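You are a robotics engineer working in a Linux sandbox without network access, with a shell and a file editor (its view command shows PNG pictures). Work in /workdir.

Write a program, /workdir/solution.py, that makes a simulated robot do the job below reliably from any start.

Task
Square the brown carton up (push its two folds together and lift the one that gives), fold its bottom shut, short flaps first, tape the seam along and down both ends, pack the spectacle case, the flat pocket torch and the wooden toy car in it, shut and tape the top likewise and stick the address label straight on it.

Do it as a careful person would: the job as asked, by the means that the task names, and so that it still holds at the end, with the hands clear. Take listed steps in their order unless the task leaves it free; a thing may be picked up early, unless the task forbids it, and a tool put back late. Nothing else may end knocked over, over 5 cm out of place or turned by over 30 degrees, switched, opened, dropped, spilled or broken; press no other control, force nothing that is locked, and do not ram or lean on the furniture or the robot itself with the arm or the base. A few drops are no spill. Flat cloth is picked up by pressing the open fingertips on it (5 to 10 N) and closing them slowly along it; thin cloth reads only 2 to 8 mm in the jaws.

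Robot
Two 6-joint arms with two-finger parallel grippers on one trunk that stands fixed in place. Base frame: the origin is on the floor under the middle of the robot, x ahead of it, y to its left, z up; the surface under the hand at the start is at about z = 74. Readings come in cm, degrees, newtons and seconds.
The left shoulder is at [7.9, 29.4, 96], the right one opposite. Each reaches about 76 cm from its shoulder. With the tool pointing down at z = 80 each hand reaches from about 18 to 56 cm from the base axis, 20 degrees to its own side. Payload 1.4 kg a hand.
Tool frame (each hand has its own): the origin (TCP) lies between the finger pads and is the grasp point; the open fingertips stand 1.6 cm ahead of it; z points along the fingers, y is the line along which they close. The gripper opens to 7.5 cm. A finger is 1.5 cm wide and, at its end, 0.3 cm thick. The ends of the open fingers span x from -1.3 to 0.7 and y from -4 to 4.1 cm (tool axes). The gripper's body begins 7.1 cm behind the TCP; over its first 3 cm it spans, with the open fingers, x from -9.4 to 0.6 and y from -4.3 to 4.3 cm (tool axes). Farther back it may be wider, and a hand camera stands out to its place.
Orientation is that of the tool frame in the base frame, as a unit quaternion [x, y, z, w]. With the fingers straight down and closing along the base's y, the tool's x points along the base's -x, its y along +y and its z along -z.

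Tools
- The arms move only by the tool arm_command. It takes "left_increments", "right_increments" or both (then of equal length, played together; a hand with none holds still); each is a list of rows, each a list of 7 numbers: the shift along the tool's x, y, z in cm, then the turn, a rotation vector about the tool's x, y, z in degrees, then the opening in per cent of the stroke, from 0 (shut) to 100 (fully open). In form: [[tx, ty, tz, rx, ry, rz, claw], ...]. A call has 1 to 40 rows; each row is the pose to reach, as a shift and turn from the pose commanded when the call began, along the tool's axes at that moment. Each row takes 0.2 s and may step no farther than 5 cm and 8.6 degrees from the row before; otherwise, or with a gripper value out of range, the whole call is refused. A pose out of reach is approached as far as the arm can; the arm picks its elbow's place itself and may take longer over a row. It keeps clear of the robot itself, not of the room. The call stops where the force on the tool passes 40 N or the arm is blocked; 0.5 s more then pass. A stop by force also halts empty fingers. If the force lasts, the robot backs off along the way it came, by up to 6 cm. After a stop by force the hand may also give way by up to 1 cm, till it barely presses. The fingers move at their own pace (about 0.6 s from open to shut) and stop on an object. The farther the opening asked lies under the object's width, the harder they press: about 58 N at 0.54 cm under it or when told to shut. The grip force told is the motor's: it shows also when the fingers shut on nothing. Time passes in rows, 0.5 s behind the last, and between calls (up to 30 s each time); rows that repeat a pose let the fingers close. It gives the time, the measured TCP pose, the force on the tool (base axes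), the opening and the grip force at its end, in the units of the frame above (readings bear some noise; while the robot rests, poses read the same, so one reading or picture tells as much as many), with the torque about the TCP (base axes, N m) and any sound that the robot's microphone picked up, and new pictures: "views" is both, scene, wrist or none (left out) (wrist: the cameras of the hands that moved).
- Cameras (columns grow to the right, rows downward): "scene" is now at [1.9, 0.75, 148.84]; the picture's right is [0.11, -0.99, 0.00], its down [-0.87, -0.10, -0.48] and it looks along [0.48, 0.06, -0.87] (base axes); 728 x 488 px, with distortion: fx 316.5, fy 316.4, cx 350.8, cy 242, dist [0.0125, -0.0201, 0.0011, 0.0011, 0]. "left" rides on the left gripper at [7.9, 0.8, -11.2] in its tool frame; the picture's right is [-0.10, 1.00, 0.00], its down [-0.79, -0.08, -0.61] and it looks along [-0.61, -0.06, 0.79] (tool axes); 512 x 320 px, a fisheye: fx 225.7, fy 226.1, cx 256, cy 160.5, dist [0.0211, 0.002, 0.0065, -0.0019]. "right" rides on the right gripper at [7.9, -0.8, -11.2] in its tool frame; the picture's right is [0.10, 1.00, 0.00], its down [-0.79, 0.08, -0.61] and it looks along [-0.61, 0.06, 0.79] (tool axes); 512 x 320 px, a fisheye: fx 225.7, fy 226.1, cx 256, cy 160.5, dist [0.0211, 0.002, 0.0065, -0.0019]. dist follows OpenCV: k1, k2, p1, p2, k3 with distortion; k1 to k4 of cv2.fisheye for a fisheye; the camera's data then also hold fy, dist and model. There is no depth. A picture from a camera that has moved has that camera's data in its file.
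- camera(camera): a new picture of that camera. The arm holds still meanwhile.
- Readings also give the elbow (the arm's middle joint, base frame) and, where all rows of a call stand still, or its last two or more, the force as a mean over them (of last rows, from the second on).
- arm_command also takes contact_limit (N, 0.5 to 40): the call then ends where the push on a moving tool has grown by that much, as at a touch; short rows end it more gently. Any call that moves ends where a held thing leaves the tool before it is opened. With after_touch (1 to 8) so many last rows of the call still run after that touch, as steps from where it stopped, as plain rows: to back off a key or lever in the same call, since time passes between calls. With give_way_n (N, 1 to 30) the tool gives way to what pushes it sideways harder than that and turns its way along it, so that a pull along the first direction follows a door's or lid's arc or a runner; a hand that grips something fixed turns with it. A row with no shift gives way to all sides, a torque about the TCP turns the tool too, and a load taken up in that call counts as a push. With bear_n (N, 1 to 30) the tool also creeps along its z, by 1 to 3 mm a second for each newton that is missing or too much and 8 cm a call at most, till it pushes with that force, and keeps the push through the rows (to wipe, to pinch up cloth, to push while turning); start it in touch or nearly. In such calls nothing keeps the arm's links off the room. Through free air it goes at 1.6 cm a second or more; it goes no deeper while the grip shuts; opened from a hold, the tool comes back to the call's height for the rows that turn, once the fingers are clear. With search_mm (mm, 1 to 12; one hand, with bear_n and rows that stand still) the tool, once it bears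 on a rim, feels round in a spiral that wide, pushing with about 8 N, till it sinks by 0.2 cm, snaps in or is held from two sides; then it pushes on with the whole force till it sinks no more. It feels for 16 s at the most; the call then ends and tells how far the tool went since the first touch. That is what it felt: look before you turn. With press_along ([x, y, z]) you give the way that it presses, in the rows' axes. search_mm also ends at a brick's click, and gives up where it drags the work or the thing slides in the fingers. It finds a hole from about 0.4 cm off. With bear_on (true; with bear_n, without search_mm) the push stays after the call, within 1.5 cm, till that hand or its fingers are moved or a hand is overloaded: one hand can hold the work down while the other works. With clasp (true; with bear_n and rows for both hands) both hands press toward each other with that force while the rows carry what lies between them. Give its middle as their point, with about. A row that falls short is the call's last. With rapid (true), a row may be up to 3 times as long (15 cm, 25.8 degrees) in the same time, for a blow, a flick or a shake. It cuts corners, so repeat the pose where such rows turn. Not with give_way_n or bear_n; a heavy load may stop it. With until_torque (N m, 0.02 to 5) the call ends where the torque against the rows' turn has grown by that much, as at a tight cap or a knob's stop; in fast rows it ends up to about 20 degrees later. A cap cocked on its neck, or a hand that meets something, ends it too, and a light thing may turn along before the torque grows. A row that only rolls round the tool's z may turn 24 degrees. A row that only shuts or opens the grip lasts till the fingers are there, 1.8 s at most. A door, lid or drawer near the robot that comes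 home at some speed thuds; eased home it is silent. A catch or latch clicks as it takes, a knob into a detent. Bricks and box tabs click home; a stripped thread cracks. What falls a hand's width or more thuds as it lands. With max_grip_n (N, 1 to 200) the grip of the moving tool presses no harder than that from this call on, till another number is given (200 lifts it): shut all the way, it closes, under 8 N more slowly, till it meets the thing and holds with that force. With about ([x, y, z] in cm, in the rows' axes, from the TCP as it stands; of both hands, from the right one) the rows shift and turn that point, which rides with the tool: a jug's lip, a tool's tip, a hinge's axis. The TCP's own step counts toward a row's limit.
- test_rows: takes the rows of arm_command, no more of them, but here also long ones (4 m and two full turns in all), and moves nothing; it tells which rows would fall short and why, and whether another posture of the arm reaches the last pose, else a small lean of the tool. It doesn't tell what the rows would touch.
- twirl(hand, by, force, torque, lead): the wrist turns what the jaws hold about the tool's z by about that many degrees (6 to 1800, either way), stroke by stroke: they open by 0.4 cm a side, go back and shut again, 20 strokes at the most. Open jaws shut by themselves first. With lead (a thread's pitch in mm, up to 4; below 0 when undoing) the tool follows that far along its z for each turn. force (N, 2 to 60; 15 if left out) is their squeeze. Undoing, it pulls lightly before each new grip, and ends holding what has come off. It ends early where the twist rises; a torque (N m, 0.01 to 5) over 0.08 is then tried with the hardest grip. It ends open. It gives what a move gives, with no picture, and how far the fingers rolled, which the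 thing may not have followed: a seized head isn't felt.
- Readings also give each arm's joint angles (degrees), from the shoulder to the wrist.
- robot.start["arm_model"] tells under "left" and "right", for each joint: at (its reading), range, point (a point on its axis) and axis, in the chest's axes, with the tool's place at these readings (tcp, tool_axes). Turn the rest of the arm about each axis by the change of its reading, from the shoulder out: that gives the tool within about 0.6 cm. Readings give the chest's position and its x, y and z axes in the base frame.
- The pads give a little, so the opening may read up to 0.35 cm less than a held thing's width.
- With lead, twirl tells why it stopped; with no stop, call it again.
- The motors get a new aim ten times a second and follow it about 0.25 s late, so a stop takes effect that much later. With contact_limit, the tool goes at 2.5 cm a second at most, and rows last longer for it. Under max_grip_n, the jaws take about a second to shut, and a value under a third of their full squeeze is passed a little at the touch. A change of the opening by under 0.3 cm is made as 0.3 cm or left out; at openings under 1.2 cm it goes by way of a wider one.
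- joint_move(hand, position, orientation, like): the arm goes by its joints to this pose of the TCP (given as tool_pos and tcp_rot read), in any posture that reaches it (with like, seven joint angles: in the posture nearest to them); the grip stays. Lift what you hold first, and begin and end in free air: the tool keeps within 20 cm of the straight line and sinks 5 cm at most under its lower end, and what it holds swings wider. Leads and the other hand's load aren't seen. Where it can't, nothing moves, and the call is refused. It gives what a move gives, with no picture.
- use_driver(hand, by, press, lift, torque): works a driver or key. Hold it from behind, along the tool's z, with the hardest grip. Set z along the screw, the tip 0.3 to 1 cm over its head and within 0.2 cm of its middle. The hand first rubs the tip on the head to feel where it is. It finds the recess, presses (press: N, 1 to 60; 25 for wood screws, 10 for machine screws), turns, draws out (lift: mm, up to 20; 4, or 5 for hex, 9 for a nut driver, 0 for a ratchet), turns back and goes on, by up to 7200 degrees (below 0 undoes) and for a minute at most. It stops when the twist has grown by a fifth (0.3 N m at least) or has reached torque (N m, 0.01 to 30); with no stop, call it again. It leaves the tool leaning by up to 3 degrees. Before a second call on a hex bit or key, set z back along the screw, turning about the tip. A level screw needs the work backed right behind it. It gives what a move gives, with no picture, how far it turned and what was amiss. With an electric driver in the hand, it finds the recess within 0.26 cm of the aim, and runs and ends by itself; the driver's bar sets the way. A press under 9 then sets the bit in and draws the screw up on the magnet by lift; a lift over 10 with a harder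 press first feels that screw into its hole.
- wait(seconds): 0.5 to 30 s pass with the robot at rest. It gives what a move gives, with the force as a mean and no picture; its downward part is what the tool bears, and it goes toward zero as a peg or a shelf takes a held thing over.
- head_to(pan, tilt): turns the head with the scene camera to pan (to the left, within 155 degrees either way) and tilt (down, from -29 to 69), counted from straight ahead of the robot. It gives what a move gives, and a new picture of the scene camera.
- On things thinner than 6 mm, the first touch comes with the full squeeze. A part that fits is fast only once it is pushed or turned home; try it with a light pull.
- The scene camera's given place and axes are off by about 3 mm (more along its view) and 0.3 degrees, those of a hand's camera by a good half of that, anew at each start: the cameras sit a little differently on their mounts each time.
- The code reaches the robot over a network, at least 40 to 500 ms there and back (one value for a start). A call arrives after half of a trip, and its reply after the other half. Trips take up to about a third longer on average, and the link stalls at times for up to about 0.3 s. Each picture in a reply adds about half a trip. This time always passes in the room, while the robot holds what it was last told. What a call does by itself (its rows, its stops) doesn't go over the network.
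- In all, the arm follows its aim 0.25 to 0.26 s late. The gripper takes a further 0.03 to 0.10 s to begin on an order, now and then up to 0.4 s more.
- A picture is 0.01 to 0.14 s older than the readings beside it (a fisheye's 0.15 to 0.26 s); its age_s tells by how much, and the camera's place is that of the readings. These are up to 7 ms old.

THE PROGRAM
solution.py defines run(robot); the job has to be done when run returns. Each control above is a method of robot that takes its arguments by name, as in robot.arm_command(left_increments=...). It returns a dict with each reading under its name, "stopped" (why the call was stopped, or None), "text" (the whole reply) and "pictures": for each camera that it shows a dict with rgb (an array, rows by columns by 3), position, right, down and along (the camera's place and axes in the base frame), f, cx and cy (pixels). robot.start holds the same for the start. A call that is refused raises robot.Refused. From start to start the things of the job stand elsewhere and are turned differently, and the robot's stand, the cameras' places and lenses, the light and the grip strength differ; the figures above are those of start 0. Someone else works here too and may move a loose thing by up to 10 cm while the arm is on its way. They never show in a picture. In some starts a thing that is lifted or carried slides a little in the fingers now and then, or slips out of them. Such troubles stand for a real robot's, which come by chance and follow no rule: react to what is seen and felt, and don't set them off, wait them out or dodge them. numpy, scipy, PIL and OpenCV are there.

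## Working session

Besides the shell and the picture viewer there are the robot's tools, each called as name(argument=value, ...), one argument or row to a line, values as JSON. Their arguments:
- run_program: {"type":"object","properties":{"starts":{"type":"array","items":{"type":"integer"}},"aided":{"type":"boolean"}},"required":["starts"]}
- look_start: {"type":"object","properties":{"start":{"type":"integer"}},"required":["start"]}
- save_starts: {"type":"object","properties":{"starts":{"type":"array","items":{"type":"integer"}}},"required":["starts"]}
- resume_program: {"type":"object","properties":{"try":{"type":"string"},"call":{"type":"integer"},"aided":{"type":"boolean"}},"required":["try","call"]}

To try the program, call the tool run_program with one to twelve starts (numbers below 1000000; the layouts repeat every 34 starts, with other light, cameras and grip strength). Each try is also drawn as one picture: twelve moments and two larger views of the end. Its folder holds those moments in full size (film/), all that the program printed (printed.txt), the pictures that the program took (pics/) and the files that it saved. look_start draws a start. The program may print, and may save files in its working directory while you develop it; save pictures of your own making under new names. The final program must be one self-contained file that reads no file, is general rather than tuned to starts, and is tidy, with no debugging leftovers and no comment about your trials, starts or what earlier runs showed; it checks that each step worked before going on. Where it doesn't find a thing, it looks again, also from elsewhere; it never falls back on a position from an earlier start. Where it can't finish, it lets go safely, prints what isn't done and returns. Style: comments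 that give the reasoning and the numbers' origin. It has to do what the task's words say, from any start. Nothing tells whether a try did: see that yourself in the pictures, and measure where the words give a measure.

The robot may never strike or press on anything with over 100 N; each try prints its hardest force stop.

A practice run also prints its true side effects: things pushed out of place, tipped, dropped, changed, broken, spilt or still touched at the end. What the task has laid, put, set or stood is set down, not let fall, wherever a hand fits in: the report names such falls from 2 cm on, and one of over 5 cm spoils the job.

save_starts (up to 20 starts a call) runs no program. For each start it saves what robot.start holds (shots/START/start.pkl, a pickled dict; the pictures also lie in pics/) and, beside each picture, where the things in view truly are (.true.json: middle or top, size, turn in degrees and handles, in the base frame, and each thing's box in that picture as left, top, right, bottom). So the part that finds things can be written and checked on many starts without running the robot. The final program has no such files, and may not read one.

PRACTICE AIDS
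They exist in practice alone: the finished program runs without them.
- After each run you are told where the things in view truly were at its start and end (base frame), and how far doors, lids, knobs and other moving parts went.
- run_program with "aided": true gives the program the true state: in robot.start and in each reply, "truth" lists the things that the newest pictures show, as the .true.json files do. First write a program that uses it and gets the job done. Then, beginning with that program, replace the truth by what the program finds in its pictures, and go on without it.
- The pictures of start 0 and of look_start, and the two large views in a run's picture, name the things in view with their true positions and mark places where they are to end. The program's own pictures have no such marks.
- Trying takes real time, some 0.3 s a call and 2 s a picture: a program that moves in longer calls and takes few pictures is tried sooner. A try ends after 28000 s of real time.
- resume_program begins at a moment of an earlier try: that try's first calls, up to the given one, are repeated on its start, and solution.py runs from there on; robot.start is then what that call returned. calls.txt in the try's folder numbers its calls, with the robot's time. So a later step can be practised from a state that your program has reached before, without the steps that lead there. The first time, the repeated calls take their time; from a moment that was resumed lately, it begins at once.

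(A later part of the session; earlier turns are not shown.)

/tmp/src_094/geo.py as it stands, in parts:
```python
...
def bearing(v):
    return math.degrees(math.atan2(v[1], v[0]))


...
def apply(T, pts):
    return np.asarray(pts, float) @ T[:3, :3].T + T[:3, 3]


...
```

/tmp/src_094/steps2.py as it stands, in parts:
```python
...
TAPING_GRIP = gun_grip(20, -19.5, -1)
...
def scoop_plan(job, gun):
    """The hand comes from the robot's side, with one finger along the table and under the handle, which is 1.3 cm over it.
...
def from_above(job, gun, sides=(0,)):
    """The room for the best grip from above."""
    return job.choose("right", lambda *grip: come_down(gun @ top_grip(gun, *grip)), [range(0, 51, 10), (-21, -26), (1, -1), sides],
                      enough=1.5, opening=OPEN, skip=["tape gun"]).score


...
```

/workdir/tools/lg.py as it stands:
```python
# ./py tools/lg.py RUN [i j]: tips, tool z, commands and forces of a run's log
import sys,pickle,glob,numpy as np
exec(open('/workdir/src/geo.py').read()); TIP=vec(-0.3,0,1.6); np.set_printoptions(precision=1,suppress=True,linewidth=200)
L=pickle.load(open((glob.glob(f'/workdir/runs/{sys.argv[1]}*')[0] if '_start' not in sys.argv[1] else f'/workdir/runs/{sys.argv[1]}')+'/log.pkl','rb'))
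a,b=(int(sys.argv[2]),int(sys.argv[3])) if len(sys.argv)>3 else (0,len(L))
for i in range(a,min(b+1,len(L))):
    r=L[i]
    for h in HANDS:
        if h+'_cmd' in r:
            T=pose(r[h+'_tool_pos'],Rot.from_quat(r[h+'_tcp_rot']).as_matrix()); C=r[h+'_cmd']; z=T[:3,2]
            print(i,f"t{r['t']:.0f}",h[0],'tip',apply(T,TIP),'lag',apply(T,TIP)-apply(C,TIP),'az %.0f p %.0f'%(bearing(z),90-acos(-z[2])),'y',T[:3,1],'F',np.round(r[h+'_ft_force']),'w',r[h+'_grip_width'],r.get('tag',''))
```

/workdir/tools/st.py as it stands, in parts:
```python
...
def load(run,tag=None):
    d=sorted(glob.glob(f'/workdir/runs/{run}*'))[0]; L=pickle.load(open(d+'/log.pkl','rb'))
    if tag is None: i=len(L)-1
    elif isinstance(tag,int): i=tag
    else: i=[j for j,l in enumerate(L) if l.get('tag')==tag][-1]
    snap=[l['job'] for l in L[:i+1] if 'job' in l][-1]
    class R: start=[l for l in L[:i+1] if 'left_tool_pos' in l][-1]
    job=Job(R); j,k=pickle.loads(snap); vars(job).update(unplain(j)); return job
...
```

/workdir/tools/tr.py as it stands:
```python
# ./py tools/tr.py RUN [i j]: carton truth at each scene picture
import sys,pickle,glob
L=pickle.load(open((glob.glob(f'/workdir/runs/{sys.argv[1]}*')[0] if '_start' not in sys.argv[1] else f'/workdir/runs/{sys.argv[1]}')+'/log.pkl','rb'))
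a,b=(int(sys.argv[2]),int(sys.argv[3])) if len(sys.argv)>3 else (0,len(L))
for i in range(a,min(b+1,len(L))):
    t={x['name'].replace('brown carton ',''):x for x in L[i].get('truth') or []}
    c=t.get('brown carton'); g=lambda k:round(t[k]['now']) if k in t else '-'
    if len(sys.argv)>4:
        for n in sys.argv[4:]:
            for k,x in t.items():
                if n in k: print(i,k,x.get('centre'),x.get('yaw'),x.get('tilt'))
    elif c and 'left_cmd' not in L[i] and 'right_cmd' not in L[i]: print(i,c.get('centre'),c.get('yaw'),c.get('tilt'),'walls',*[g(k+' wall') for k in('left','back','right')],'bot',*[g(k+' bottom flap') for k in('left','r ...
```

```bash
cd /workdir && cat > /tmp/v.py <<'E'
exec(open('/workdir/tools/st.py').read())
for n in (238,239,240,241,244,246,247,248,249,251,252,258):
    run='094_start%d'%n; L=pickle.load(open(f'/workdir/runs/{run}/log.pkl','rb'))
    g=[(j,t) for j,l in enumerate(L) for t in l.get('truth') or [] if 'gun' in t['name']]
    job=load(run); H=job.gun_home; G=job.places.get('tape gun')
    print(n,'start',g[0][1]['centre'][:2],g[0][1]['yaw'],'end',g[-1][1]['centre'][:2],g[-1][1]['yaw'],'d %.1f'%math.dist(g[0][1]['centre'],g[-1][1]['centre']),'home',apply(H,[-14.15,5,0])[:2],round(bearing(H[:3,0])),'handle r %.0f'%math.dist((H@TAPING_GRIP)[:2,3],(6,-30)),'above %.1f'%from_above(job,H,(0,-9,9,-18,18,-28)),'scoop %.1f'%scoop_plan(job,H).score)
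E
./py /tmp/v.py; for s in 244 248; do grep -v "seen\|centre\|wall\|end " runs/094_start$s/printed.txt | grep -n "gun" | head -12 | cut -c1-170; done; grep -v "seen" runs/094_start246/printed.txt | tail -32 | cut -c1-170
```

```text
238 start [40.4, -56.6] 10.0 end [40.7, -56.8] 10.0 d 0.4 home [ 39. -58.] 13 handle r 42 above 1.5 scoop -1.6
239 start [45.8, -54.8] 24.0 end [46.2, -54.1] 27.0 d 0.8 home [ 46.2 -54.9] 24 handle r 46 above 1.5 scoop 1.3
240 start [41.7, -52.6] 12.0 end [42.2, -52.7] 12.0 d 0.5 home [ 42.4 -53. ] 13 handle r 41 above 1.5 scoop -1.1
241 start [50.4, -61.6] 10.0 end [48.8, -62.6] 15.0 d 1.9 home [ 50.6 -61.6] 11 handle r 52 above 1.5 scoop 1.0
244 start [46.8, -71.1] 21.0 end [42.6, -70.3] 8.0 d 4.3 home [ 47.7 -71.1] 22 handle r 58 above 1.5 scoop 1.5
246 start [55.4, -61.6] 10.0 end [54.6, -70.7] 2.0 d 9.1 home [ 57.3 -64.4] 29 handle r 61 above 1.5 scoop 1.5
247 start [50.1, -52.3] 0.0 end [51.8, -53.6] 1.0 d 2.1 home [ 50.9 -51.8] 1 handle r 46 above 1.5 scoop -4.8
248 start [60.5, -60.9] 25.0 end [42.2, -70.7] 10.0 d 20.8 home [ 61.4 -60. ] 26 handle r 62 above 1.5 scoop 1.5
249 start [61.6, -60.4] -12.0 end [61.9, -60.0] -13.0 d 0.5 home [ 62.1 -60.6] -12 handle r 59 above 1.5 scoop -6.3
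251 start [50.4, -66.6] 10.0 end [50.9, -66.0] 7.0 d 0.8 home [ 50.6 -65.6] 11 handle r 55 above 1.5 scoop 1.1
252 start [56.9, -50.7] -4.0 end [58.8, -51.8] -4.0 d 2.2 home [ 57.2 -50.9] -4 handle r 51 above 1.5 scoop -5.6
258 start [51.7, -53.6] 11.0 end [53.1, -52.7] 14.0 d 1.7 home [ 52.5 -53.7] 11 handle r 49 above 1.5 scoop 0.1
6:== moved tape gun #91 t220 cpu79
87:  plan -99.0 move the tape gun None -
88:Trouble: found no way to move the tape gun
89:   at #704  ['return_gun:1632', 'move_gun:1494', 'take_gun:1459', 'take:1300', 'noted:1457', 'plan:1491']
91:  plan -99.0 move the tape gun None -
92:Trouble: found no way to move the tape gun
93:   at #710  ['return_gun:1632', 'move_gun:1494', 'take_gun:1459', 'take:1300', 'noted:1457', 'plan:1491']
95:  plan -99.0 move the tape gun None -
96:Trouble: found no way to move the tape gun
97:   at #716  ['return_gun:1632', 'move_gun:1494', 'take_gun:1459', 'take:1300', 'noted:1457', 'plan:1491']
99:  plan -99.0 move the tape gun None -
100:Trouble: found no way to move the tape gun
6:== moved tape gun #99 t190 cpu8
40:== moved tape gun #325 t720 cpu39
95:  plan -99.0 move the tape gun None -
96:Trouble: found no way to move the tape gun
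97:   at #735  ['return_gun:1632', 'move_gun:1494', 'take_gun:1459', 'take:1300', 'noted:1457', 'plan:1491']
99:  plan -99.0 move the tape gun None -
100:Trouble: found no way to move the tape gun
101:   at #741  ['return_gun:1632', 'move_gun:1494', 'take_gun:1459', 'take:1300', 'noted:1457', 'plan:1491']
103:  plan -99.0 move the tape gun None -
104:Trouble: found no way to move the tape gun
105:   at #747  ['return_gun:1632', 'move_gun:1494', 'take_gun:1459', 'take:1300', 'noted:1457', 'plan:1491']
107:  plan -99.0 move the tape gun None -
== take_stock #884 t1900 cpu95
  plan -0.1 move the tape gun (2, 40, -21, 1, -18, 0) r reach@0=1.4
  plan -1.0 move the tape gun (2, 30, -21, 1, -28, -8) r reach@2=1.8
  plan -0.7 move the tape gun (2, 50, -21, 1, -28, 0) r reach@0=1.8
  plan -0.7 move the tape gun (2, 50, -21, 1, -28, 0) r reach@0=1.8
  plan -1.0 move the tape gun (1, 20, -21, -1, -28, -8) r q5=111@2=1.2
Trouble: the right hand has met something on its way
   at #904  ['return_gun:1632', 'move_gun:1494', 'take_gun:1459', 'take:1302', 'travel:698']
== take_stock #907 t1944 cpu98
  plan -1.1 move the tape gun (2, 30, -21, 1, -28, -8) r reach@0=1.4
  plan -0.7 move the tape gun (2, 50, -21, 1, -28, 0) r reach@0=1.9
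  plan -0.6 move the tape gun (2, 40, -21, 1, -28, 0) r reach@2=1.5
  plan -1.8 move the tape gun (2, 20, -24, 1, -28, -8) r reach@2=1.0
Trouble: cannot get hold of the tape gun
   at #930  ['return_gun:1632', 'move_gun:1494', 'take_gun:1459', 'take:1328']
== take_stock #933 t1982 cpu103
  plan -0.6 move the tape gun (2, 40, -21, 1, -28, 0) r reach@2=1.5
  plan -1.6 move the tape gun (2, 40, -21, 1, -28, 0) r reach@0=0.4
  plan -0.8 move the tape gun (2, 50, -21, 1, -28, 0) r reach@0=1.3
  plan -0.8 move the tape gun (2, 50, -21, 1, -28, 0) r reach@0=1.3
  plan -1.0 move the tape gun (2, 40, -24, 1, -28, 0) r reach@0=1.8
  plan -1.8 move the tape gun (5, 30, -24, 1, -28, 0) r reach@0=0.9
Trouble: cannot get hold of the tape gun
   at #956  ['return_gun:1632', 'move_gun:1494', 'take_gun:1459', 'take:1328']
== take_stock #959 t2021 cpu110
  plan -0.6 move the tape gun (2, 40, -21, 1, -28, 0) r reach@2=1.5
  plan -2.3 move the tape gun (4, 10, -21, -1, -28, -8) r reach@0=0.4
Trouble: the right hand has met something on its way
   at #965  ['return_gun:1632', 'move_gun:1494', 'take_gun:1459', 'take:1302', 'travel:698']
Not done: lay the tape gun back
== done #966 t2047 cpu113
                                                                                                                                                                          
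```

```bash
cd /workdir && grep -v "seen" runs/094_start246/printed.txt | grep -n "gun\|label" | head -20 | cut -c1-150; ./py tools/tr.py 094_start246 0 966 gun | awk '{k=$5 $6 $8; if(k!=p) print; p=k}' | cut -c1-100 | awk 'NR<8 || $1>850'; ./py tools/lg.py 094_start246 884 905 | cut -c1-150
```

```text
16:== moved tape gun #128 t257 cpu17
65:== moved tape gun #385 t832 cpu52
138:== take_label #840 t1799 cpu92
139:   label 0.2 1.1 -1.5 0.61 0.0 true yaw -1 tilt 0 z[84.4, 85.9]
140:== lay_label #845 t1806 cpu93
142:   label -0.6 1.2 -2.0 0.53 0.0 true yaw 0 tilt 0 z[84.5, 84.7]
143:== stick_label #876 t1890 cpu94
144:  plan -99.0 move the tape gun None -
145:Trouble: found no way to move the tape gun
146:   at #881  ['return_gun:1632', 'move_gun:1494', 'take_gun:1459', 'take:1300', 'noted:1457', 'plan:1491']
148:  plan -0.1 move the tape gun (2, 40, -21, 1, -18, 0) r reach@0=1.4
149:  plan -1.0 move the tape gun (2, 30, -21, 1, -28, -8) r reach@2=1.8
150:  plan -0.7 move the tape gun (2, 50, -21, 1, -28, 0) r reach@0=1.8
151:  plan -0.7 move the tape gun (2, 50, -21, 1, -28, 0) r reach@0=1.8
152:  plan -1.0 move the tape gun (1, 20, -21, -1, -28, -8) r q5=111@2=1.2
154:   at #904  ['return_gun:1632', 'move_gun:1494', 'take_gun:1459', 'take:1302', 'travel:698']
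156:  plan -1.1 move the tape gun (2, 30, -21, 1, -28, -8) r reach@0=1.4
157:  plan -0.7 move the tape gun (2, 50, -21, 1, -28, 0) r reach@0=1.9
158:  plan -0.6 move the tape gun (2, 40, -21, 1, -28, 0) r reach@2=1.5
159:  plan -1.8 move the tape gun (2, 20, -24, 1, -28, -8) r reach@2=1.0
20 blue tape gun [55.4, -61.6, 76.9] 10.0 0
110 blue tape gun [55.4, -61.9, 76.9] 14.0 0
111 blue tape gun [56.3, -63.0, 76.9] 24.0 0
121 blue tape gun [56.9, -62.3, 77.4] 28.0 8
122 blue tape gun [56.2, -63.1, 77.9] 26.0 11
123 blue tape gun [52.6, -56.8, 79.3] 29.0 9
124 blue tape gun [53.5, -56.6, 77.9] 30.0 4
878 blue tape gun [44.9, -71.1, 76.9] 15.0 0
880 blue tape gun [45.8, -73.4, 76.9] 30.0 0
886 blue tape gun [45.7, -73.4, 76.9] 30.0 0
902 blue tape gun [46.5, -72.0, 76.9] 7.0 0
903 blue tape gun [48.6, -70.9, 77.3] 14.0 6
904 blue tape gun [48.7, -70.9, 77.3] 14.0 6
909 blue tape gun [49.9, -71.4, 76.9] 12.0 0
911 blue tape gun [50.9, -71.0, 76.9] 32.0 0
946 blue tape gun [51.4, -70.9, 76.9] 33.0 0
947 blue tape gun [51.5, -70.9, 76.9] 33.0 0
963 blue tape gun [52.4, -70.8, 76.9] 11.0 1
964 blue tape gun [54.6, -70.7, 77.3] 2.0 6
886 t1905 r tip [ 42.1 -76.5  80.3] lag [-0.2  0.4 -0.2] az 11 p 47 y [-0.5  0.8 -0.3] F [-2.  5.  0.] w 7.49 
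888 t1907 r tip [ 42.2 -80.   80.1] lag [-0.   0.6 -0.4] az -2 p 50 y [-0.5  0.7 -0.5] F [ 1. -2. -0.] w 7.49 
890 t1908 r tip [ 42.5 -79.8  80.4] lag [-0.1  0.6 -0.5] az -10 p 50 y [-0.4  0.8 -0.5] F [ 2. -4. -1.] w 7.49 
891 t1910 r tip [ 42.5 -79.9  77.7] lag [-0.1  0.5  1.2] az -10 p 49 y [-0.4  0.8 -0.5] F [-8.  3. 23.] w 7.49 
892 t1911 r tip [ 42.5 -79.4  79.9] lag [-0.1  0.4 -0.6] az -9 p 50 y [-0.4  0.8 -0.5] F [ 1. -3. -1.] w 7.49 
893 t1913 r tip [ 42.7 -79.1  80.7] lag [-0.   0.4 -0.2] az 8 p 35 y [-0.4  0.8 -0.5] F [-0.  2.  1.] w 7.49 
895 t1918 r tip [  9.5 -54.4 102.5] lag [ 0.1 -0.1  0.2] az -79 p 81 y [1.  0.2 0. ] F [-0. -1.  2.] w 7.49 
897 t1923 r tip [ 42.6 -79.2  80.6] lag [-0.1  0.3 -0.3] az 8 p 35 y [-0.4  0.8 -0.5] F [-1.  2.  0.] w 7.49 
899 t1924 r tip [ 42.8 -79.4  80.7] lag [-0.1  0.3 -0.4] az 8 p 34 y [-0.4  0.8 -0.5] F [-2.  4.  1.] w 7.49 
900 t1926 r tip [ 42.8 -79.3  77.7] lag [-0.1  0.6  0.9] az 9 p 33 y [-0.4  0.8 -0.5] F [-8.  1. 12.] w 7.49 
901 t1927 r tip [ 42.8 -78.9  80.3] lag [ 0.1  0.6 -0.5] az 9 p 34 y [-0.4  0.8 -0.5] F [-0.  1. -1.] w 7.49 
903 t1939 r tip [ 42.6 -80.1  81.5] lag [0.6 0.3 1.4] az -20 p 53 y [ 0.4 -0.8  0.5] F [-4. -2. 12.] w 7.46 
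904 t1941 r tip [ 42.9 -79.6  81.9] lag [ 1.1 -0.2  1.3] az -18 p 51 y [ 0.5 -0.6  0.6] F [ 2. -4.  7.] w 7.46 
905 t1944 r tip [  9.7 -54.5 102.6] lag [ 0.2 -0.1  0.3] az -81 p 81 y [1.  0.1 0. ] F [ 0. -1.  1.] w 7.49 
```

```bash
cd /workdir && sed -n '/== pack_good wooden/,$p' runs/094_start247/printed.txt | cut -c1-150 | head -70; sed -n 1,135p src/steps4.py
```

```text
== pack_good wooden toy car #746 t1671 cpu249
== slide_to #746 t1671 cpu249
   seen [ 40.5 -26.7  79.4] -63 90 moved [-0. -0.] err [0.5 0.2 0.2] 0 true shear [89.7] tilt 90
== bend_short_flap #756 t1699 cpu249
   seen [ 40.4 -26.8  79.4] -65 91 moved [-0.1 -0.1] err [0.5 0.3 0.1] 0 true shear [89.7] tilt 90
   seen [ 40.4 -26.7  79.4] -65 91 moved [-0.  0.] err [0.4 0.3 0.1] 0 true shear [89.7] tilt 90
   short flap 0 761 2
== iron_short_flap #763 t1724 cpu250
   seen [ 40.2 -26.2  79.4] -65 90 moved [-0.2  0.5] err [0.5 0.3 0.1] 0 true shear [89.7] tilt 90
   seen [ 40.2 -26.2  79.4] -65 90 moved [-0.  0.] err [0.5 0.3 0.1] 0 true shear [89.7] tilt 90
== bend_short_flap #774 t1754 cpu250
   seen [ 39.5 -25.5  79.4] -62 90 moved [-0.6  0.8] err [0.5 0.2 0.1] 0 true shear [89.7] tilt 90
   seen [ 39.6 -25.5  79.4] -62 90 moved [ 0.1 -0.1] err [0.5 0.1 0.1] 0 true shear [89.7] tilt 90
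   short flap 2 779 1
== iron_short_flap #781 t1781 cpu251
   seen [ 39.3 -25.   79.4] -61 90 moved [-0.2  0.5] err [0.6 0.1 0.1] 1 true shear [89.7] tilt 90
   seen [ 39.1 -24.7  79.4] -61 90 moved [-0.2  0.3] err [0.3 0.4 0.1] 1 true shear [89.7] tilt 90
   seen [ 38.6 -24.5  79.4] -61 90 moved [-0.4  0.2] err [0.3 0.2 0.1] -1 true shear [89.7] tilt 90
   seen [ 40.2 -25.9  79.4] -62 90 moved [-0.8  0.3] err [0.4 0.3 0.1] 0 true shear [89.7] tilt 90
   seen [ 40.  -26.   79.4] -62 90 moved [-0.1 -0.1] err [0.3 0.3 0.2] 0 true shear [89.7] tilt 90
  plan -3.4 take a long flap by its end (9.0, 90) l own@4=-0.8
Trouble: found no way to take a long flap by its end
   at #797  ['shut_end:2616', 'shut_far_flap:2582', 'pinch_long_flap:2364']
   seen [ 40.  -26.1  79.4] -63 90 moved [-0.  -0.1] err [0.3 0.2 0.1] -1 true shear [] tilt 90
== take_stock #803 t1826 cpu254
== slide_to #803 t1826 cpu254
   seen [ 40.1 -26.2  79.4] -62 90 moved [ 0.1 -0. ] err [0.3 0.3 0.1] 0 true shear [89.7] tilt 90
   seen [ 39.9 -26.1  79.4] -61 90 moved [-0.2  0.1] err [0.3 0.3 0.1] 0 true shear [89.7] tilt 90
   seen [ 40.3 -26.   79.4] -63 90 moved [-0.7  0.2] err [0.4 0.3 0.1] 0 true shear [89.7] tilt 90
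   seen [ 40.3 -26.   79.4] -63 90 moved [ 0.1 -0. ] err [0.4 0.3 0.2] 0 true shear [89.7] tilt 90
  plan -1.4 take a long flap by its end (9.0, 90) l own@4=-0.3
   seen [ 40.3 -26.   79.4] -63 90 moved [-0. -0.] err [0.4 0.4 0.2] 0 true shear [89.7] tilt 90
   seen [ 40.3 -26.1  79.4] -64 90 moved [-0.  -0.1] err [0.3 0.3 0.2] 0 true shear [89.7] tilt 90
  plan -1.3 take a long flap by its end (9.0, 90) l own@4=-0.3
   seen [ 40.4 -26.1  79.4] -63 90 moved [ 0.1 -0. ] err [0.4 0.3 0.2] 1 true shear [89.7] tilt 90
   seen [ 40.3 -26.2  79.4] -64 90 moved [-0.1 -0. ] err [0.3 0.3 0.2] 0 true shear [89.7] tilt 90
  plan -1.2 take a long flap by its end (9.0, 90) l own@4=-0.3
   seen [ 40.3 -26.2  79.4] -64 90 moved [0.1 0. ] err [0.4 0.3 0.2] 0 true shear [89.7] tilt 90
   seen [ 40.4 -26.2  79.4] -64 90 moved [ 0.1 -0.1] err [0.5 0.3 0.2] 0 true shear [89.7] tilt 90
  plan -0.5 take a long flap by its end (9.0, 90) l own@4=-0.1
   seen [ 40.3 -26.2  79.4] -64 90 moved [-0.1  0.1] err [0.3 0.4 0.2] 0 true shear [89.7] tilt 90
   seen [ 40.4 -26.2  79.4] -64 90 moved [ 0.1 -0. ] err [0.4 0.3 0.2] 0 true shear [89.7] tilt 90
Trouble: cannot get hold of a flap
   at #850  ['shut_end:2616', 'shut_far_flap:2582', 'pinch_long_flap:2364', 'grasp_flap:1982']
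   seen [ 40.3 -26.3  79.4] -63 90 moved [-0.  -0.1] err [0.3 0.3 0.1] 1 true shear [] tilt 90
== take_stock #856 t1905 cpu258
== slide_to #856 t1905 cpu258
   seen [ 40.3 -26.3  79.4] -63 90 moved [-0.   0.1] err [0.3 0.5 0.1] 1 true shear [89.7] tilt 90
   seen [ 40.6 -26.1  79.4] -61 90 moved [0.3 0.2] err [0.2 0.4 0.1] 1 true shear [89.7] tilt 90
   seen [ 40.7 -26.   79.4] -64 90 moved [-0.3  0.3] err [0.3 0.4 0.1] 0 true shear [89.7] tilt 90
   seen [ 40.8 -26.2  79.4] -64 90 moved [ 0.  -0.2] err [0.3 0.3 0.2] 1 true shear [89.7] tilt 90
  plan -0.5 take a long flap by its end (9.0, 90) l own@4=0.1
   seen [ 40.7 -26.1  79.4] -64 90 moved [-0.1  0.1] err [0.3 0.4 0.2] 1 true shear [89.7] tilt 90
   seen [ 40.7 -26.2  79.4] -66 90 moved [ 0.  -0.1] err [0.5 0.3 0.2] -1 true shear [89.7] tilt 90
  plan -0.5 take a long flap by its end (9.0, 90) l own@4=0.6
   seen [ 40.7 -26.2  79.4] -64 90 moved [-0. -0.] err [0.4 0.4 0.2] 1 true shear [89.7] tilt 90
   seen [ 40.7 -26.2  79.4] -65 90 moved [-0.1 -0. ] err [0.4 0.3 0.2] 0 true shear [89.7] tilt 90
  plan -0.5 take a long flap by its end (9.0, 90) l own@4=0.3
   seen [ 40.8 -26.3  79.4] -65 90 moved [ 0.1 -0.1] err [0.5 0.3 0.2] 0 true shear [89.7] tilt 90
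   seen [ 40.7 -26.3  79.4] -65 90 moved [-0.1  0. ] err [0.4 0.3 0.2] 0 true shear [89.7] tilt 90
  plan -0.5 take a long flap by its end (9.0, 90) l own@4=0.4
   seen [ 40.7 -26.3  79.4] -65 90 moved [ 0. -0.] err [0.5 0.3 0.2] 0 true shear [89.7] tilt 90
   seen [ 40.7 -26.2  79.4] -65 90 moved [-0.1  0.1] err [0.4 0.4 0.2] 1 true shear [89.7] tilt 90
Trouble: cannot get hold of a flap
   at #903  ['shut_end:2616', 'shut_far_flap:2582', 'pinch_long_flap:2364', 'grasp_flap:1982']
   seen [ 40.7 -26.3  79.4] -64 90 moved [ 0.  -0.1] err [0.3 0.4 0.1] 1 true shear [] tilt 90
== take_stock #909 t1984 cpu262
== slide_to #909 t1984 cpu262
   seen [ 40.7 -26.3  79.4] -64 90 moved [-0. -0.] err [0.3 0.4 0.1] 1 true shear [89.7] tilt 90
   seen [ 41.1 -26.   79.4] -63 90 moved [0.5 0.3] err [0.4 0.4 0.1] 0 true shear [89.7] tilt 90


# ---------------------------------------------------------------- shutting an end
KEPT = 0.57  # the share of a bend that a crease keeps if it has lasted 10 s
BENT = 66  # from about 74 degrees on, a finger under a long flap would meet the end wall


def iron(p, azimuth, steeper=0):
    """Finger ends at p, pointing down so far that the fingers' slanted edge lies level for 11 cm behind them."""
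    return pointing(p, 54 + steeper, azimuth, 180)


@again_if_missed
def bend_short_flap(job, k):
    """Takes a short flap by its edge and bends it in as far as the hand fits between the long flaps.

    A push could not begin this: the finger ends slide on the flaps from about 8 degrees on, and the soft tube shears away.
    """
    carton = job.carton

    def way(last, *choice):
        held = [carton.hinge(k, share * last) @ pinch(*choice, reach=7.2) for share in (0, 0.3, 0.55, 0.8, 1)]
        return [shifted(held[0], 4.5 * Z)] + held

    plan = feasible(job.choose("right", way, [(55, 50, 45), (-3, -1.5, 0, 1.5, 3), range(-50, 51, 10), (1, -1)], enough=2.0,
                               opening=[OPEN] * 2 + [0.4] * 4, skip=["carton"], work=[carton.but(shear=90).blocks(held=k)] * 6,
                               cost=lambda last, along, slant, flip: 0.1 * (55 - last) + 0.004 * abs(slant)), "bend a short flap")
    grasp_flap(job, "right", OPEN, plan.way[:2])
    job.move("right", *plan.way[2:], step=1.2, turn=4)
    job.call("wait", seconds=10)
    job.move("right", *plan.way[4:2:-1], step=1.2, turn=5)
    job.put_carton(carton.folded(k, KEPT * plan.choice[0]))
    off_flap(job, "right", k)


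@again_if_missed
def iron_short_flap(job, k, last):
    """Presses straight down on the bent flap's edge, which needs no second hand. Down between the walls, the
    flap squares the tube. The finger ends point to the right flap's crease, so that one can be pressed past level."""
    carton, first = job.carton.but(shear=90), job.carton.upper[k]
    # The flap's angle, how far the finger ends are past its edge and over it, and the force.
    stages = [(first, 3.8, 2.5, 0), (first, 3.8, -0.4, 0), (50, 3.5, -0.4, 3), (70, 2.8, -0.4, 5), (88, 2.2 + k, -0.4, 6)]
    tips = [carton.on_flap(k, angle, FLAP) + past * carton.seam + up * Z for angle, past, up, _ in stages]
    tips.append(carton.on_flap(k, last, 6.2) if k == 0 else tips[-1])

    def way(swing, steeper):
        return [iron(p, bearing(carton.seam) + swing, steeper * share) for p, share in zip(tips, (0, 0, 0, 0, 0.3, 1))]

    plan = feasible(job.choose("right", way, [(0, -8, 8), (5, 10) if k else (12, 18)], opening=0, skip=["carton"],
                               work=[carton.blocks(held=k)] * 6, cost=lambda swing, _: 0.05 * abs(swing)), "press a short flap")
    arrive(job, "right", 0, plan.way)
    free = job.force("right")[2]
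    commands = [loaded("right", job.ahead("right", T), (-stage[3] * Z, apply(T, TIP)))
                for T, stage in zip(plan.way[1:], stages[1:] + stages[-1:])]
    job.move("right", *commands, step=1.2, hold=2)
    # The crease alone bears up to 8 N. If the flap or the hand is caught on a long flap, it is twice as much.
    caught = k == 0 and carton.soft and job.force("right")[2] - free > 11
    if TRACE: print("   short flap", k, len(LOG) - 1, "%.0f" % (job.force("right")[2] - free))
    job.call("wait", seconds=0.5 if caught else 10)
    job.move("right", *plan.way[4::-1], step=1.5)
    if caught:
        job.park("right")
        see_again(job, 8)
        lead_to_bench(job)
        raise Missed("a short flap is caught on its way down")
    job.put_carton(carton.folded(k, KEPT * last))


def off_the_corner(carton, k, T):
    """The way out of a pinch on a bent long flap. The wrist rises, for it is close to its limit and to the robot's stand."""
    return shifted(turned(drawn_back(T, 5.5), carton.across, 12, apply(T, -4 * Z)), 3 * carton.hinge(k, KEPT * BENT)[:3, 2])


@again_if_missed
def pinch_long_flap(job, k):
    """Takes a long flap near its left end, with the fingers along its crease. The near one has been spread by a
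    guessed angle, so the jaws come wider."""
    carton, toward, wide = (job.carton, 1, 5.5) if k == 1 else (job.carton, -1, OPEN)

    def way(along, slant):
        grip = pinch(along * toward, -slant * toward, -toward, 6.3)
        held = [carton.hinge(k, angle) @ grip for angle in (carton.upper[k], KEPT * BENT, BENT - 4, BENT + 8)]
        return [shifted(held[0], 4.5 * carton.hinge(k)[:3, 2]), *held, off_the_corner(carton, k, held[1])]

    shut = carton.folded(0, 90).folded(2, 90)
    work = [shut.blocks()] * 2 + [shut.blocks(held=k)] * 2 + [[]] * 2
    plan = job.choose("left", way, [(9.0, 9.4), (90, 86, 82, 76, 70, 60)], opening=[wide - 0.5] * 2 + [1] * 4, skip=["carton"],
                      work=work, mates=[job.body("right")] * 6, enough=2.0,
                      cost=lambda along, slant: along - 9.0 + (0.2 if k == 1 else 0.05) * (90 - slant))
    grasp_flap(job, "left", wide, feasible(plan, "take a long flap by its end").way[:2])


def folding(job, k, *angles):
    """The left hand's poses for these angles of the long flap that it holds."""
    return holding(job, "left", [job.carton.folded(k, angle) for angle in angles], k)


def fold_long_flap(job, k, angle):
    angles = np.linspace(job.carton.upper[k], angle, 2 + int(abs(angle - job.carton.upper[k]) / 8))
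    job.move("left", *folding(job, k, *angles[1:]), step=1.2, turn=4)
    job.put_carton(job.carton.folded(k, angle))


def spread_near_flap(job):
    """The right hand bends its flap out of the way and leaves it."""
    *out, back = holding(job, "right", [job.carton.folded(3, SPREAD * share) for share in (0.6, 1, 0.45)])
    job.move("right", *out, step=1.2, turn=5, hold=8)
    job.move("right", back, step=1.2, turn=5)
    job.put_carton(job.carton.folded(3, 0.45 * SPREAD))
    off_flap(job, "right", 3)


def hold_short_flaps(job, long_flap):
    """Lays the slanted edge of the right hand's fingers across both short flaps and presses them level.

    Left as they spring back, they would jam the first long flap.
    """
    carton = job.carton
    level = carton.middle + (HEIGHT / 2 - 0.1) * Z

    def way(swing, lean, aside):
        edge = level - aside * carton.across
        forward = heading(bearing(carton.seam) + swing)
        T = turned(iron(edge + 5.6 * forward, bearing(forward)), carton.seam, lean, edge)
        # The left flap stands higher, and the heel of the fingers must not come down in front of its edge.
        return [shifted(T, up * Z - back * forward) for up, back in ((11, 2), (5.5, 2), (3.7, 0), (0, 0))]

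    work = [carton.blocks()] + [carton.folded(0, 120).folded(2, 120).folded(1, a).blocks() for a in (0, 0, 20)]
    plan = feasible(job.choose("right", way, [(0, 8, 16, 24), (0, 10, 20), (0, 1, 2, 3)], opening=0, skip=["carton"], work=work,
                               mates=job.shapes("left", folding(job, 1, long_flap) * 4),
                               cost=lambda swing, lean, aside: 0.02 * (swing + lean)), "hold the short flaps")
    job.opening["right"] = 0
    job.travel("right", plan.way[0])
    *down, low = [job.ahead("right", T) for T in plan.way[1:]]
    job.move("right", *down, loaded("right", low, (-7 * Z, level)), step=1.2, hold=2)
```

```bash
cd /workdir && sed -n 205,323p src/steps4.py; sed -n 486,642p src/steps3.py
```

```text
    # The edge of the dark hand may take up 40 of the pixels.
    return (dark & inside).sum() > 40 + 0.2 * inside.sum() or (card & beyond).sum() > 0.4 * beyond.sum()


def seam_gapes(job):
    """A shut seam is a fifth darker than the card at the most."""
    sight = job.look()
    sharp = sight.dark_line(job.carton.T @ pose([5, 0, HEIGHT / 2 + CARD]), 8, 4, sight.mask("card"))[1]
    if TRACE: print("   gape %.2f" % sharp)
    return sharp > 0.45


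def see_long_flaps(job):
    """Looks for the carton after work on its folded long flaps, which may be at rest, hooked open or held by tape."""
    states = [job.carton.upper, (88, 50, 88, 50), (88, 50, 88, 25), (88, 25, 88, 50), None]
    if not any(job.see_carton(job.carton.but(upper=upper)) for upper in states):
        raise Failed("lost sight of the carton")


def flaps_ahead(job):
    """The carton with its long flaps' angles, as the left hand's camera sees it along the seam.

    The fingers may be nearly 3 cm and 8 degrees from their reading. That camera shares their error, which the head cannot.
    """
    sight, carton, tip = job.look("left"), job.carton, job.tip("left")
    score = np.where(sight.mask("card"), 1, -1.0 * (sight.light > -1.2))

    def seen(far, near, aside, up, *turn):
        T = pose(tip, from_rotvec(turn)) @ shifted(carton.T, aside * carton.across + up * Z - tip)
        return carton.but(T=T, upper=(88, far, 88, near))

    def fit(starts, loose):
        return sight.fit(score, lambda *p: seen(*p).panels(), starts, (loose, loose, 1.2, 0.7, 2, 2, 3))

    found = fit([(a, a, aside, up, 0, 0, 0) for a in (52, 88) for aside in range(-3, 4) for up in (-1, 0, 1)], 3)[0]
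    found, share, against = fit([(*pair, *found[2:]) for pair in itertools.product((28, 40, 52, 70, 88), repeat=2)], 6)
    if TRACE: print("   ahead", len(LOG) - 1, found, "%.2f %.2f" % (share, against))
    return seen(*found) if share > 0.6 and against < 0.1 else carton.but(upper=carton.upper or (90,) * 4)


@again_if_missed
def press_long_flaps(job):
    """Presses the long flaps down with a finger on each, near their left ends, and stays there."""
    for _ in range(3):
        carton = job.carton
        shut = carton.but(upper=None)
        spot = carton.middle + (HEIGHT / 2 + CARD) * Z - 7 * carton.seam
        plan = feasible(job.choose("left", lambda pitch: [pointing(spot + up * Z, pitch, bearing(carton.seam)) for up in (7.5, 0)],
                                   [(25, 35, 45, 55)], cost=lambda pitch: 0.02 * abs(pitch - 38), opening=OPEN, skip=["carton"],
                                   work=[carton.blocks(), shut.blocks()]), "press the long flaps")
        arrive(job, "left", OPEN, plan.way)
        job.settle({"left": plan.way[0]}, turn=True)
        seen = flaps_ahead(job)
        if TRACE: mark("hover")
        if min(seen.upper) < 33:
            # So steep a flap would pass the push on to the carton.
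            job.put_carton(carton.but(upper=tuple(max(angle, 22) for angle in seen.upper)))
            raise Failed("a long flap has opened again")
        top = apply(seen.T, [-7, 0, HEIGHT / 2 + CARD])
        aside = FLAP / 2 * (sin(seen.upper[3]) - sin(seen.upper[1])) * carton.across
        high, low = (job.ahead("left", shifted(T, top + aside - spot)) for T in plan.way)
        job.move("left", high, hold=1)
        job.move("left", low, loaded("left", low, (-16 * Z, top)), step=1, hold=2)
        # Nearer to the seam the fingers have more lever on the flaps.
        job.opening["left"] = 3.5
        job.move("left", loaded("left", shifted(low, -aside), (-14 * Z, top)), hold=4)
        job.put_carton(shut)
        if TRACE: print("   over the top %.1f" % (job.tip("left")[2] - top[2]))
        if min(seen.upper) > 75 or not flap_left_up(job) and job.tip("left")[2] < top[2] + 2 and not seam_gapes(job):
            return
        # A finger that has gone between the flaps must not hook them.
        job.jaws("left", 2.2)
        job.move("left", low, high, step=1.5)
        job.put_carton(job.carton.but(upper=seen.upper))
        see_long_flaps(job)
    raise Failed("the long flaps do not go down")


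def lap_far_flap(job, angle):
    """Folds the far long flap by that angle over the short ones while they are held down, and then on alone.

    A flap that is wedged on a short flap's edge pries the pinch open, so that tells whether it worked.
    """
    if job.carton.upper[1] > 0:
        fold_long_flap(job, 1, 0)
    above, sprung = hold_short_flaps(job, angle), job.carton.upper
    fold_long_flap(job, 1, angle)
    free = job.width("left") < 0.6
    job.move("right", above, step=2)
    job.put_carton(job.carton.folded(0, 88).folded(2, 88))
    job.park("right")
    if free:
        fold_long_flap(job, 1, BENT)
    if free and job.width("left") < 0.45:
        return True
    fold_long_flap(job, 1, 0)
    job.put_carton(job.carton.folded(0, sprung[0]).folded(2, sprung[2]))
    return False


def shut_far_flap(job):
    take_long_flap(job, "right", [job.carton.folded(3, SPREAD), at_bench(job, job.carton, 90)])
    steer(job, "right")
    pinch_long_flap(job, 1)
    spread_near_flap(job)
    steer(job, "left")
    # It slides on the short flaps from about 26 degrees on, but the hand's error may leave it 10 degrees behind.
    if not any(lap_far_flap(job, angle) for angle in (32, 42, 48)):
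        off_flap(job, "left", 1)
        job.put_carton(job.carton.folded(0, 45).folded(2, 45))
        raise Failed("a short flap is in the way of the long one")
    bend_long_flap(job, 1)


def shut_near_flap(job):
    to_bench(job, 3.5, 10)
    job.park("right")
    pinch_long_flap(job, 3)
    steer(job, "left")

def off_both_flaps(job):
    for hand, k in LONG_FLAP.items():
        off_flap(job, hand, k)
    job.park("left")


def steer(job, hand, shear=0, tilt=0):
    """Slides the held carton back to the bench: each pinch turns it by the few degrees that the hand is off."""
    seen = see_again(job, shear, tilt)
    goal = at_bench(job, seen, seen.shear)
    job.move(hand, goal.T @ inv(seen.T) @ job.aim[hand], step=1, turn=3)
    job.put_carton(goal)


def on_wall(carton, out, point, pitch, inward, roll):
    """The closed finger ends at that point of the wall that faces out. With inward at 90 degrees they would be square to it."""
    along = np.abs(cross(Z, out))
    R = frame(cos(inward) * (cos(pitch) * along - sin(pitch) * Z) - sin(inward) * out, x=-out) @ rot(Z, roll)
    return carton.T @ tip_at(point + out * (vec(LENGTH, WIDTH, 0) / 2 + 0.9), R)


def squeezing(hand, T, push):
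    return loaded(hand, T, (push, apply(T, TIP)))


def choose_clasp(job, way, rolls, cost, **rating):
    return job.choose_both(way, [range(0, 91, 15), (25, 30, 35, 45, 55, 65, 75), rolls], cost=cost, opening=0, enough=2.0, **rating)


def carry_clasped(job, ways, force):
    """Takes the carton between the finger ends along ways that begin and end clear of it. Tells whether it was still there.

    A stiff hand's push changes by all its size within the error of its place, so the squeeze is put right by its reading.
    """
    def inward(hand, i):
        return unit(apply(ways[other(hand)][i], TIP) - apply(ways[hand][i], TIP))

    def command(hand, i, push, nearer):
        return shifted(squeezing(hand, ways[hand][i], push * inward(hand, i)), nearer * inward(hand, i))

    def squeeze(*stages, hold=0):
        job.glide(**{h: [command(h, *stage) for stage in stages] for h in HANDS}, step=0.7, hold=hold)
        return -np.mean([job.force(h) @ inward(h, 1) for h in HANDS])

    for hand in HANDS:
        job.opening[hand] = 0
        job.travel(hand, ways[hand][0])
    if not still_there(job):
        return False
    give = np.mean([inward(h, 1) @ (apply(command(h, 1, force, 0), TIP) - apply(ways[h][1], TIP)) for h in HANDS]) / force
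    free, nearer, last = squeeze((1, 0, -1.3), hold=2), 0.0, len(ways["left"]) - 2
    for _ in range(5):
        lacking = force + free - squeeze((1, force, nearer), hold=2)
        if TRACE: print("   clasp %.1f lacking %.1f nearer %.1f give %.2f" % (free, lacking, nearer, give))
        if lacking < force / 4:
            break
        nearer += np.clip(give * lacking, 0.25, 0.7)
    squeeze(*[(i, force, nearer) for i in range(2, last + 1)], (last, 0, 0))
    job.glide(**{hand: ways[hand][-1:] for hand in HANDS}, step=1.2)
    return True


def slide_plan(job, aim):
    """The hands take the carton by its ends, or by its long walls where it heads too far forward for that."""
    levels = [c.but(T=pose(c.middle, frame(Z, x=c.seam))) for c in (job.carton, aim)]

    def way(right, hand, *slope):
        out = OUTWARD[hand] * right
        T, there = [on_wall(level, out, 0 * Z, *slope) for level in levels]
        there = tip_at(apply(there, TIP), T[:3, :3])
        before, after = [3 * level.T[:3, :3] @ out for level in levels]
        return [shifted(T, before), T, there, shifted(there, after + 2 * Z)]

    best = Plan(-99.0, None, None)
    for right in (X, -Y) if aim.axis[2] > 0.5 else (X,):
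        if best.score < 0:
            plan = choose_clasp(job, partial(way, right), (0, 90, -90, 180), lambda pitch, inward, roll: 0.01 * (75 - inward),
                                work=[job.carton.blocks()] * 2 + [aim.blocks()] * 2, skip=["carton"])
            best = max(best, plan, key=lambda entry: entry.score)
    return best


def slide_to(job, place, shift, turn):
    """Slides the carton between two finger ends, unless it is within so many centimetres and degrees of the place.

    Where the hands cannot go all the way, a part of it brings the carton to where they can. It lines up with where the
    finger ends truly are, so a further try aims off by as much as the last one missed.
    """
    goal = aim = job.carton.but(T=place).resting()
    for _ in range(5):
        if not differ(job.carton.T, goal.T, shift, turn):
            return
        for share in (1, 0.6, 0.3):
            plan = slide_plan(job, aim.but(T=blend(job.carton.T, aim.T, share)))
            if plan.score > -1.5:
                break
        else:
            return
        if carry_clasped(job, plan.way, 9):
            job.put_carton(goal.but(T=blend(job.carton.T, goal.T, share)))
            missed = wrap(bearing(job.carton.seam) - bearing(see_again(job).seam))
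            aim = aim.moved(yaw=np.clip(missed, -8, 8) * (share == 1))


def lead_to_bench(job):
    take_long_flap(job, "left", [at_bench(job, job.carton, job.carton.shear)])
    steer(job, "left")
    off_flap(job, "left", 1)
    job.park("left")
    see_again(job, 8)


def to_bench(job, shift, turn):
    """A clasp would shear the soft tube, so that is led by a flap."""
    if not job.carton.soft:
        slide_to(job, job.bench, shift, turn)
    elif abs(job.carton.shear - 90) > 12:
        set_square(job)
    elif differ(job.carton.T, at_bench(job, job.carton, 90).T, shift + 1, turn + 3):
        lead_to_bench(job)


def set_square(job):
    """Shears the tube to square by its two long flaps: as far past it as it goes first, since the creases keep only two
    thirds of a bend."""
    if not job.pinching("left"):
        carton = see_again(job, 20)
        take_long_flap(job, "left", [at_bench(job, carton, shear) for shear in (carton.shear, 90, 133)])
    steer(job, "left", 25, TIPPED)
    carton = see_again(job, 10)

    def stages(*shears):
        return [at_bench(job, carton, shear).moved(0.6 * Z - 5 * max(0, -cos(shear)) * job.bench[:3, 0]) for shear in shears]

    take_long_flap(job, "right", stages(carton.shear, 90, 133))
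    lead_by_flaps(job, stages(*np.linspace(carton.shear, 133, 9)))
    job.call("wait", seconds=10)
    lead_by_flaps(job, stages(*range(120, 89, -10)) + [at_bench(job, carton, 90).folded(1, 0)], hold=2)
    off_both_flaps(job)
    if abs(see_again(job, 10).shear - 90) > 12:
        raise Failed("the carton does not stay square")


def spread_long_flaps(job):
    """Bends both long flaps outward, which makes room for the wrist's motor in packing. Pulled apart, they keep the
    carton from tipping."""
    def spread(share):
        return at_bench(job, job.carton, 90).folded(1, share * SPREAD).folded(3, share * SPREAD)

    take_both_flaps(job, [spread(0), spread(1)])
    lead_by_flaps(job, [spread(0.3), spread(0.65), spread(1)], turn=5, hold=8)
    lead_by_flaps(job, [spread(0.45)], turn=5)
    off_both_flaps(job)
    see_again(job)
```

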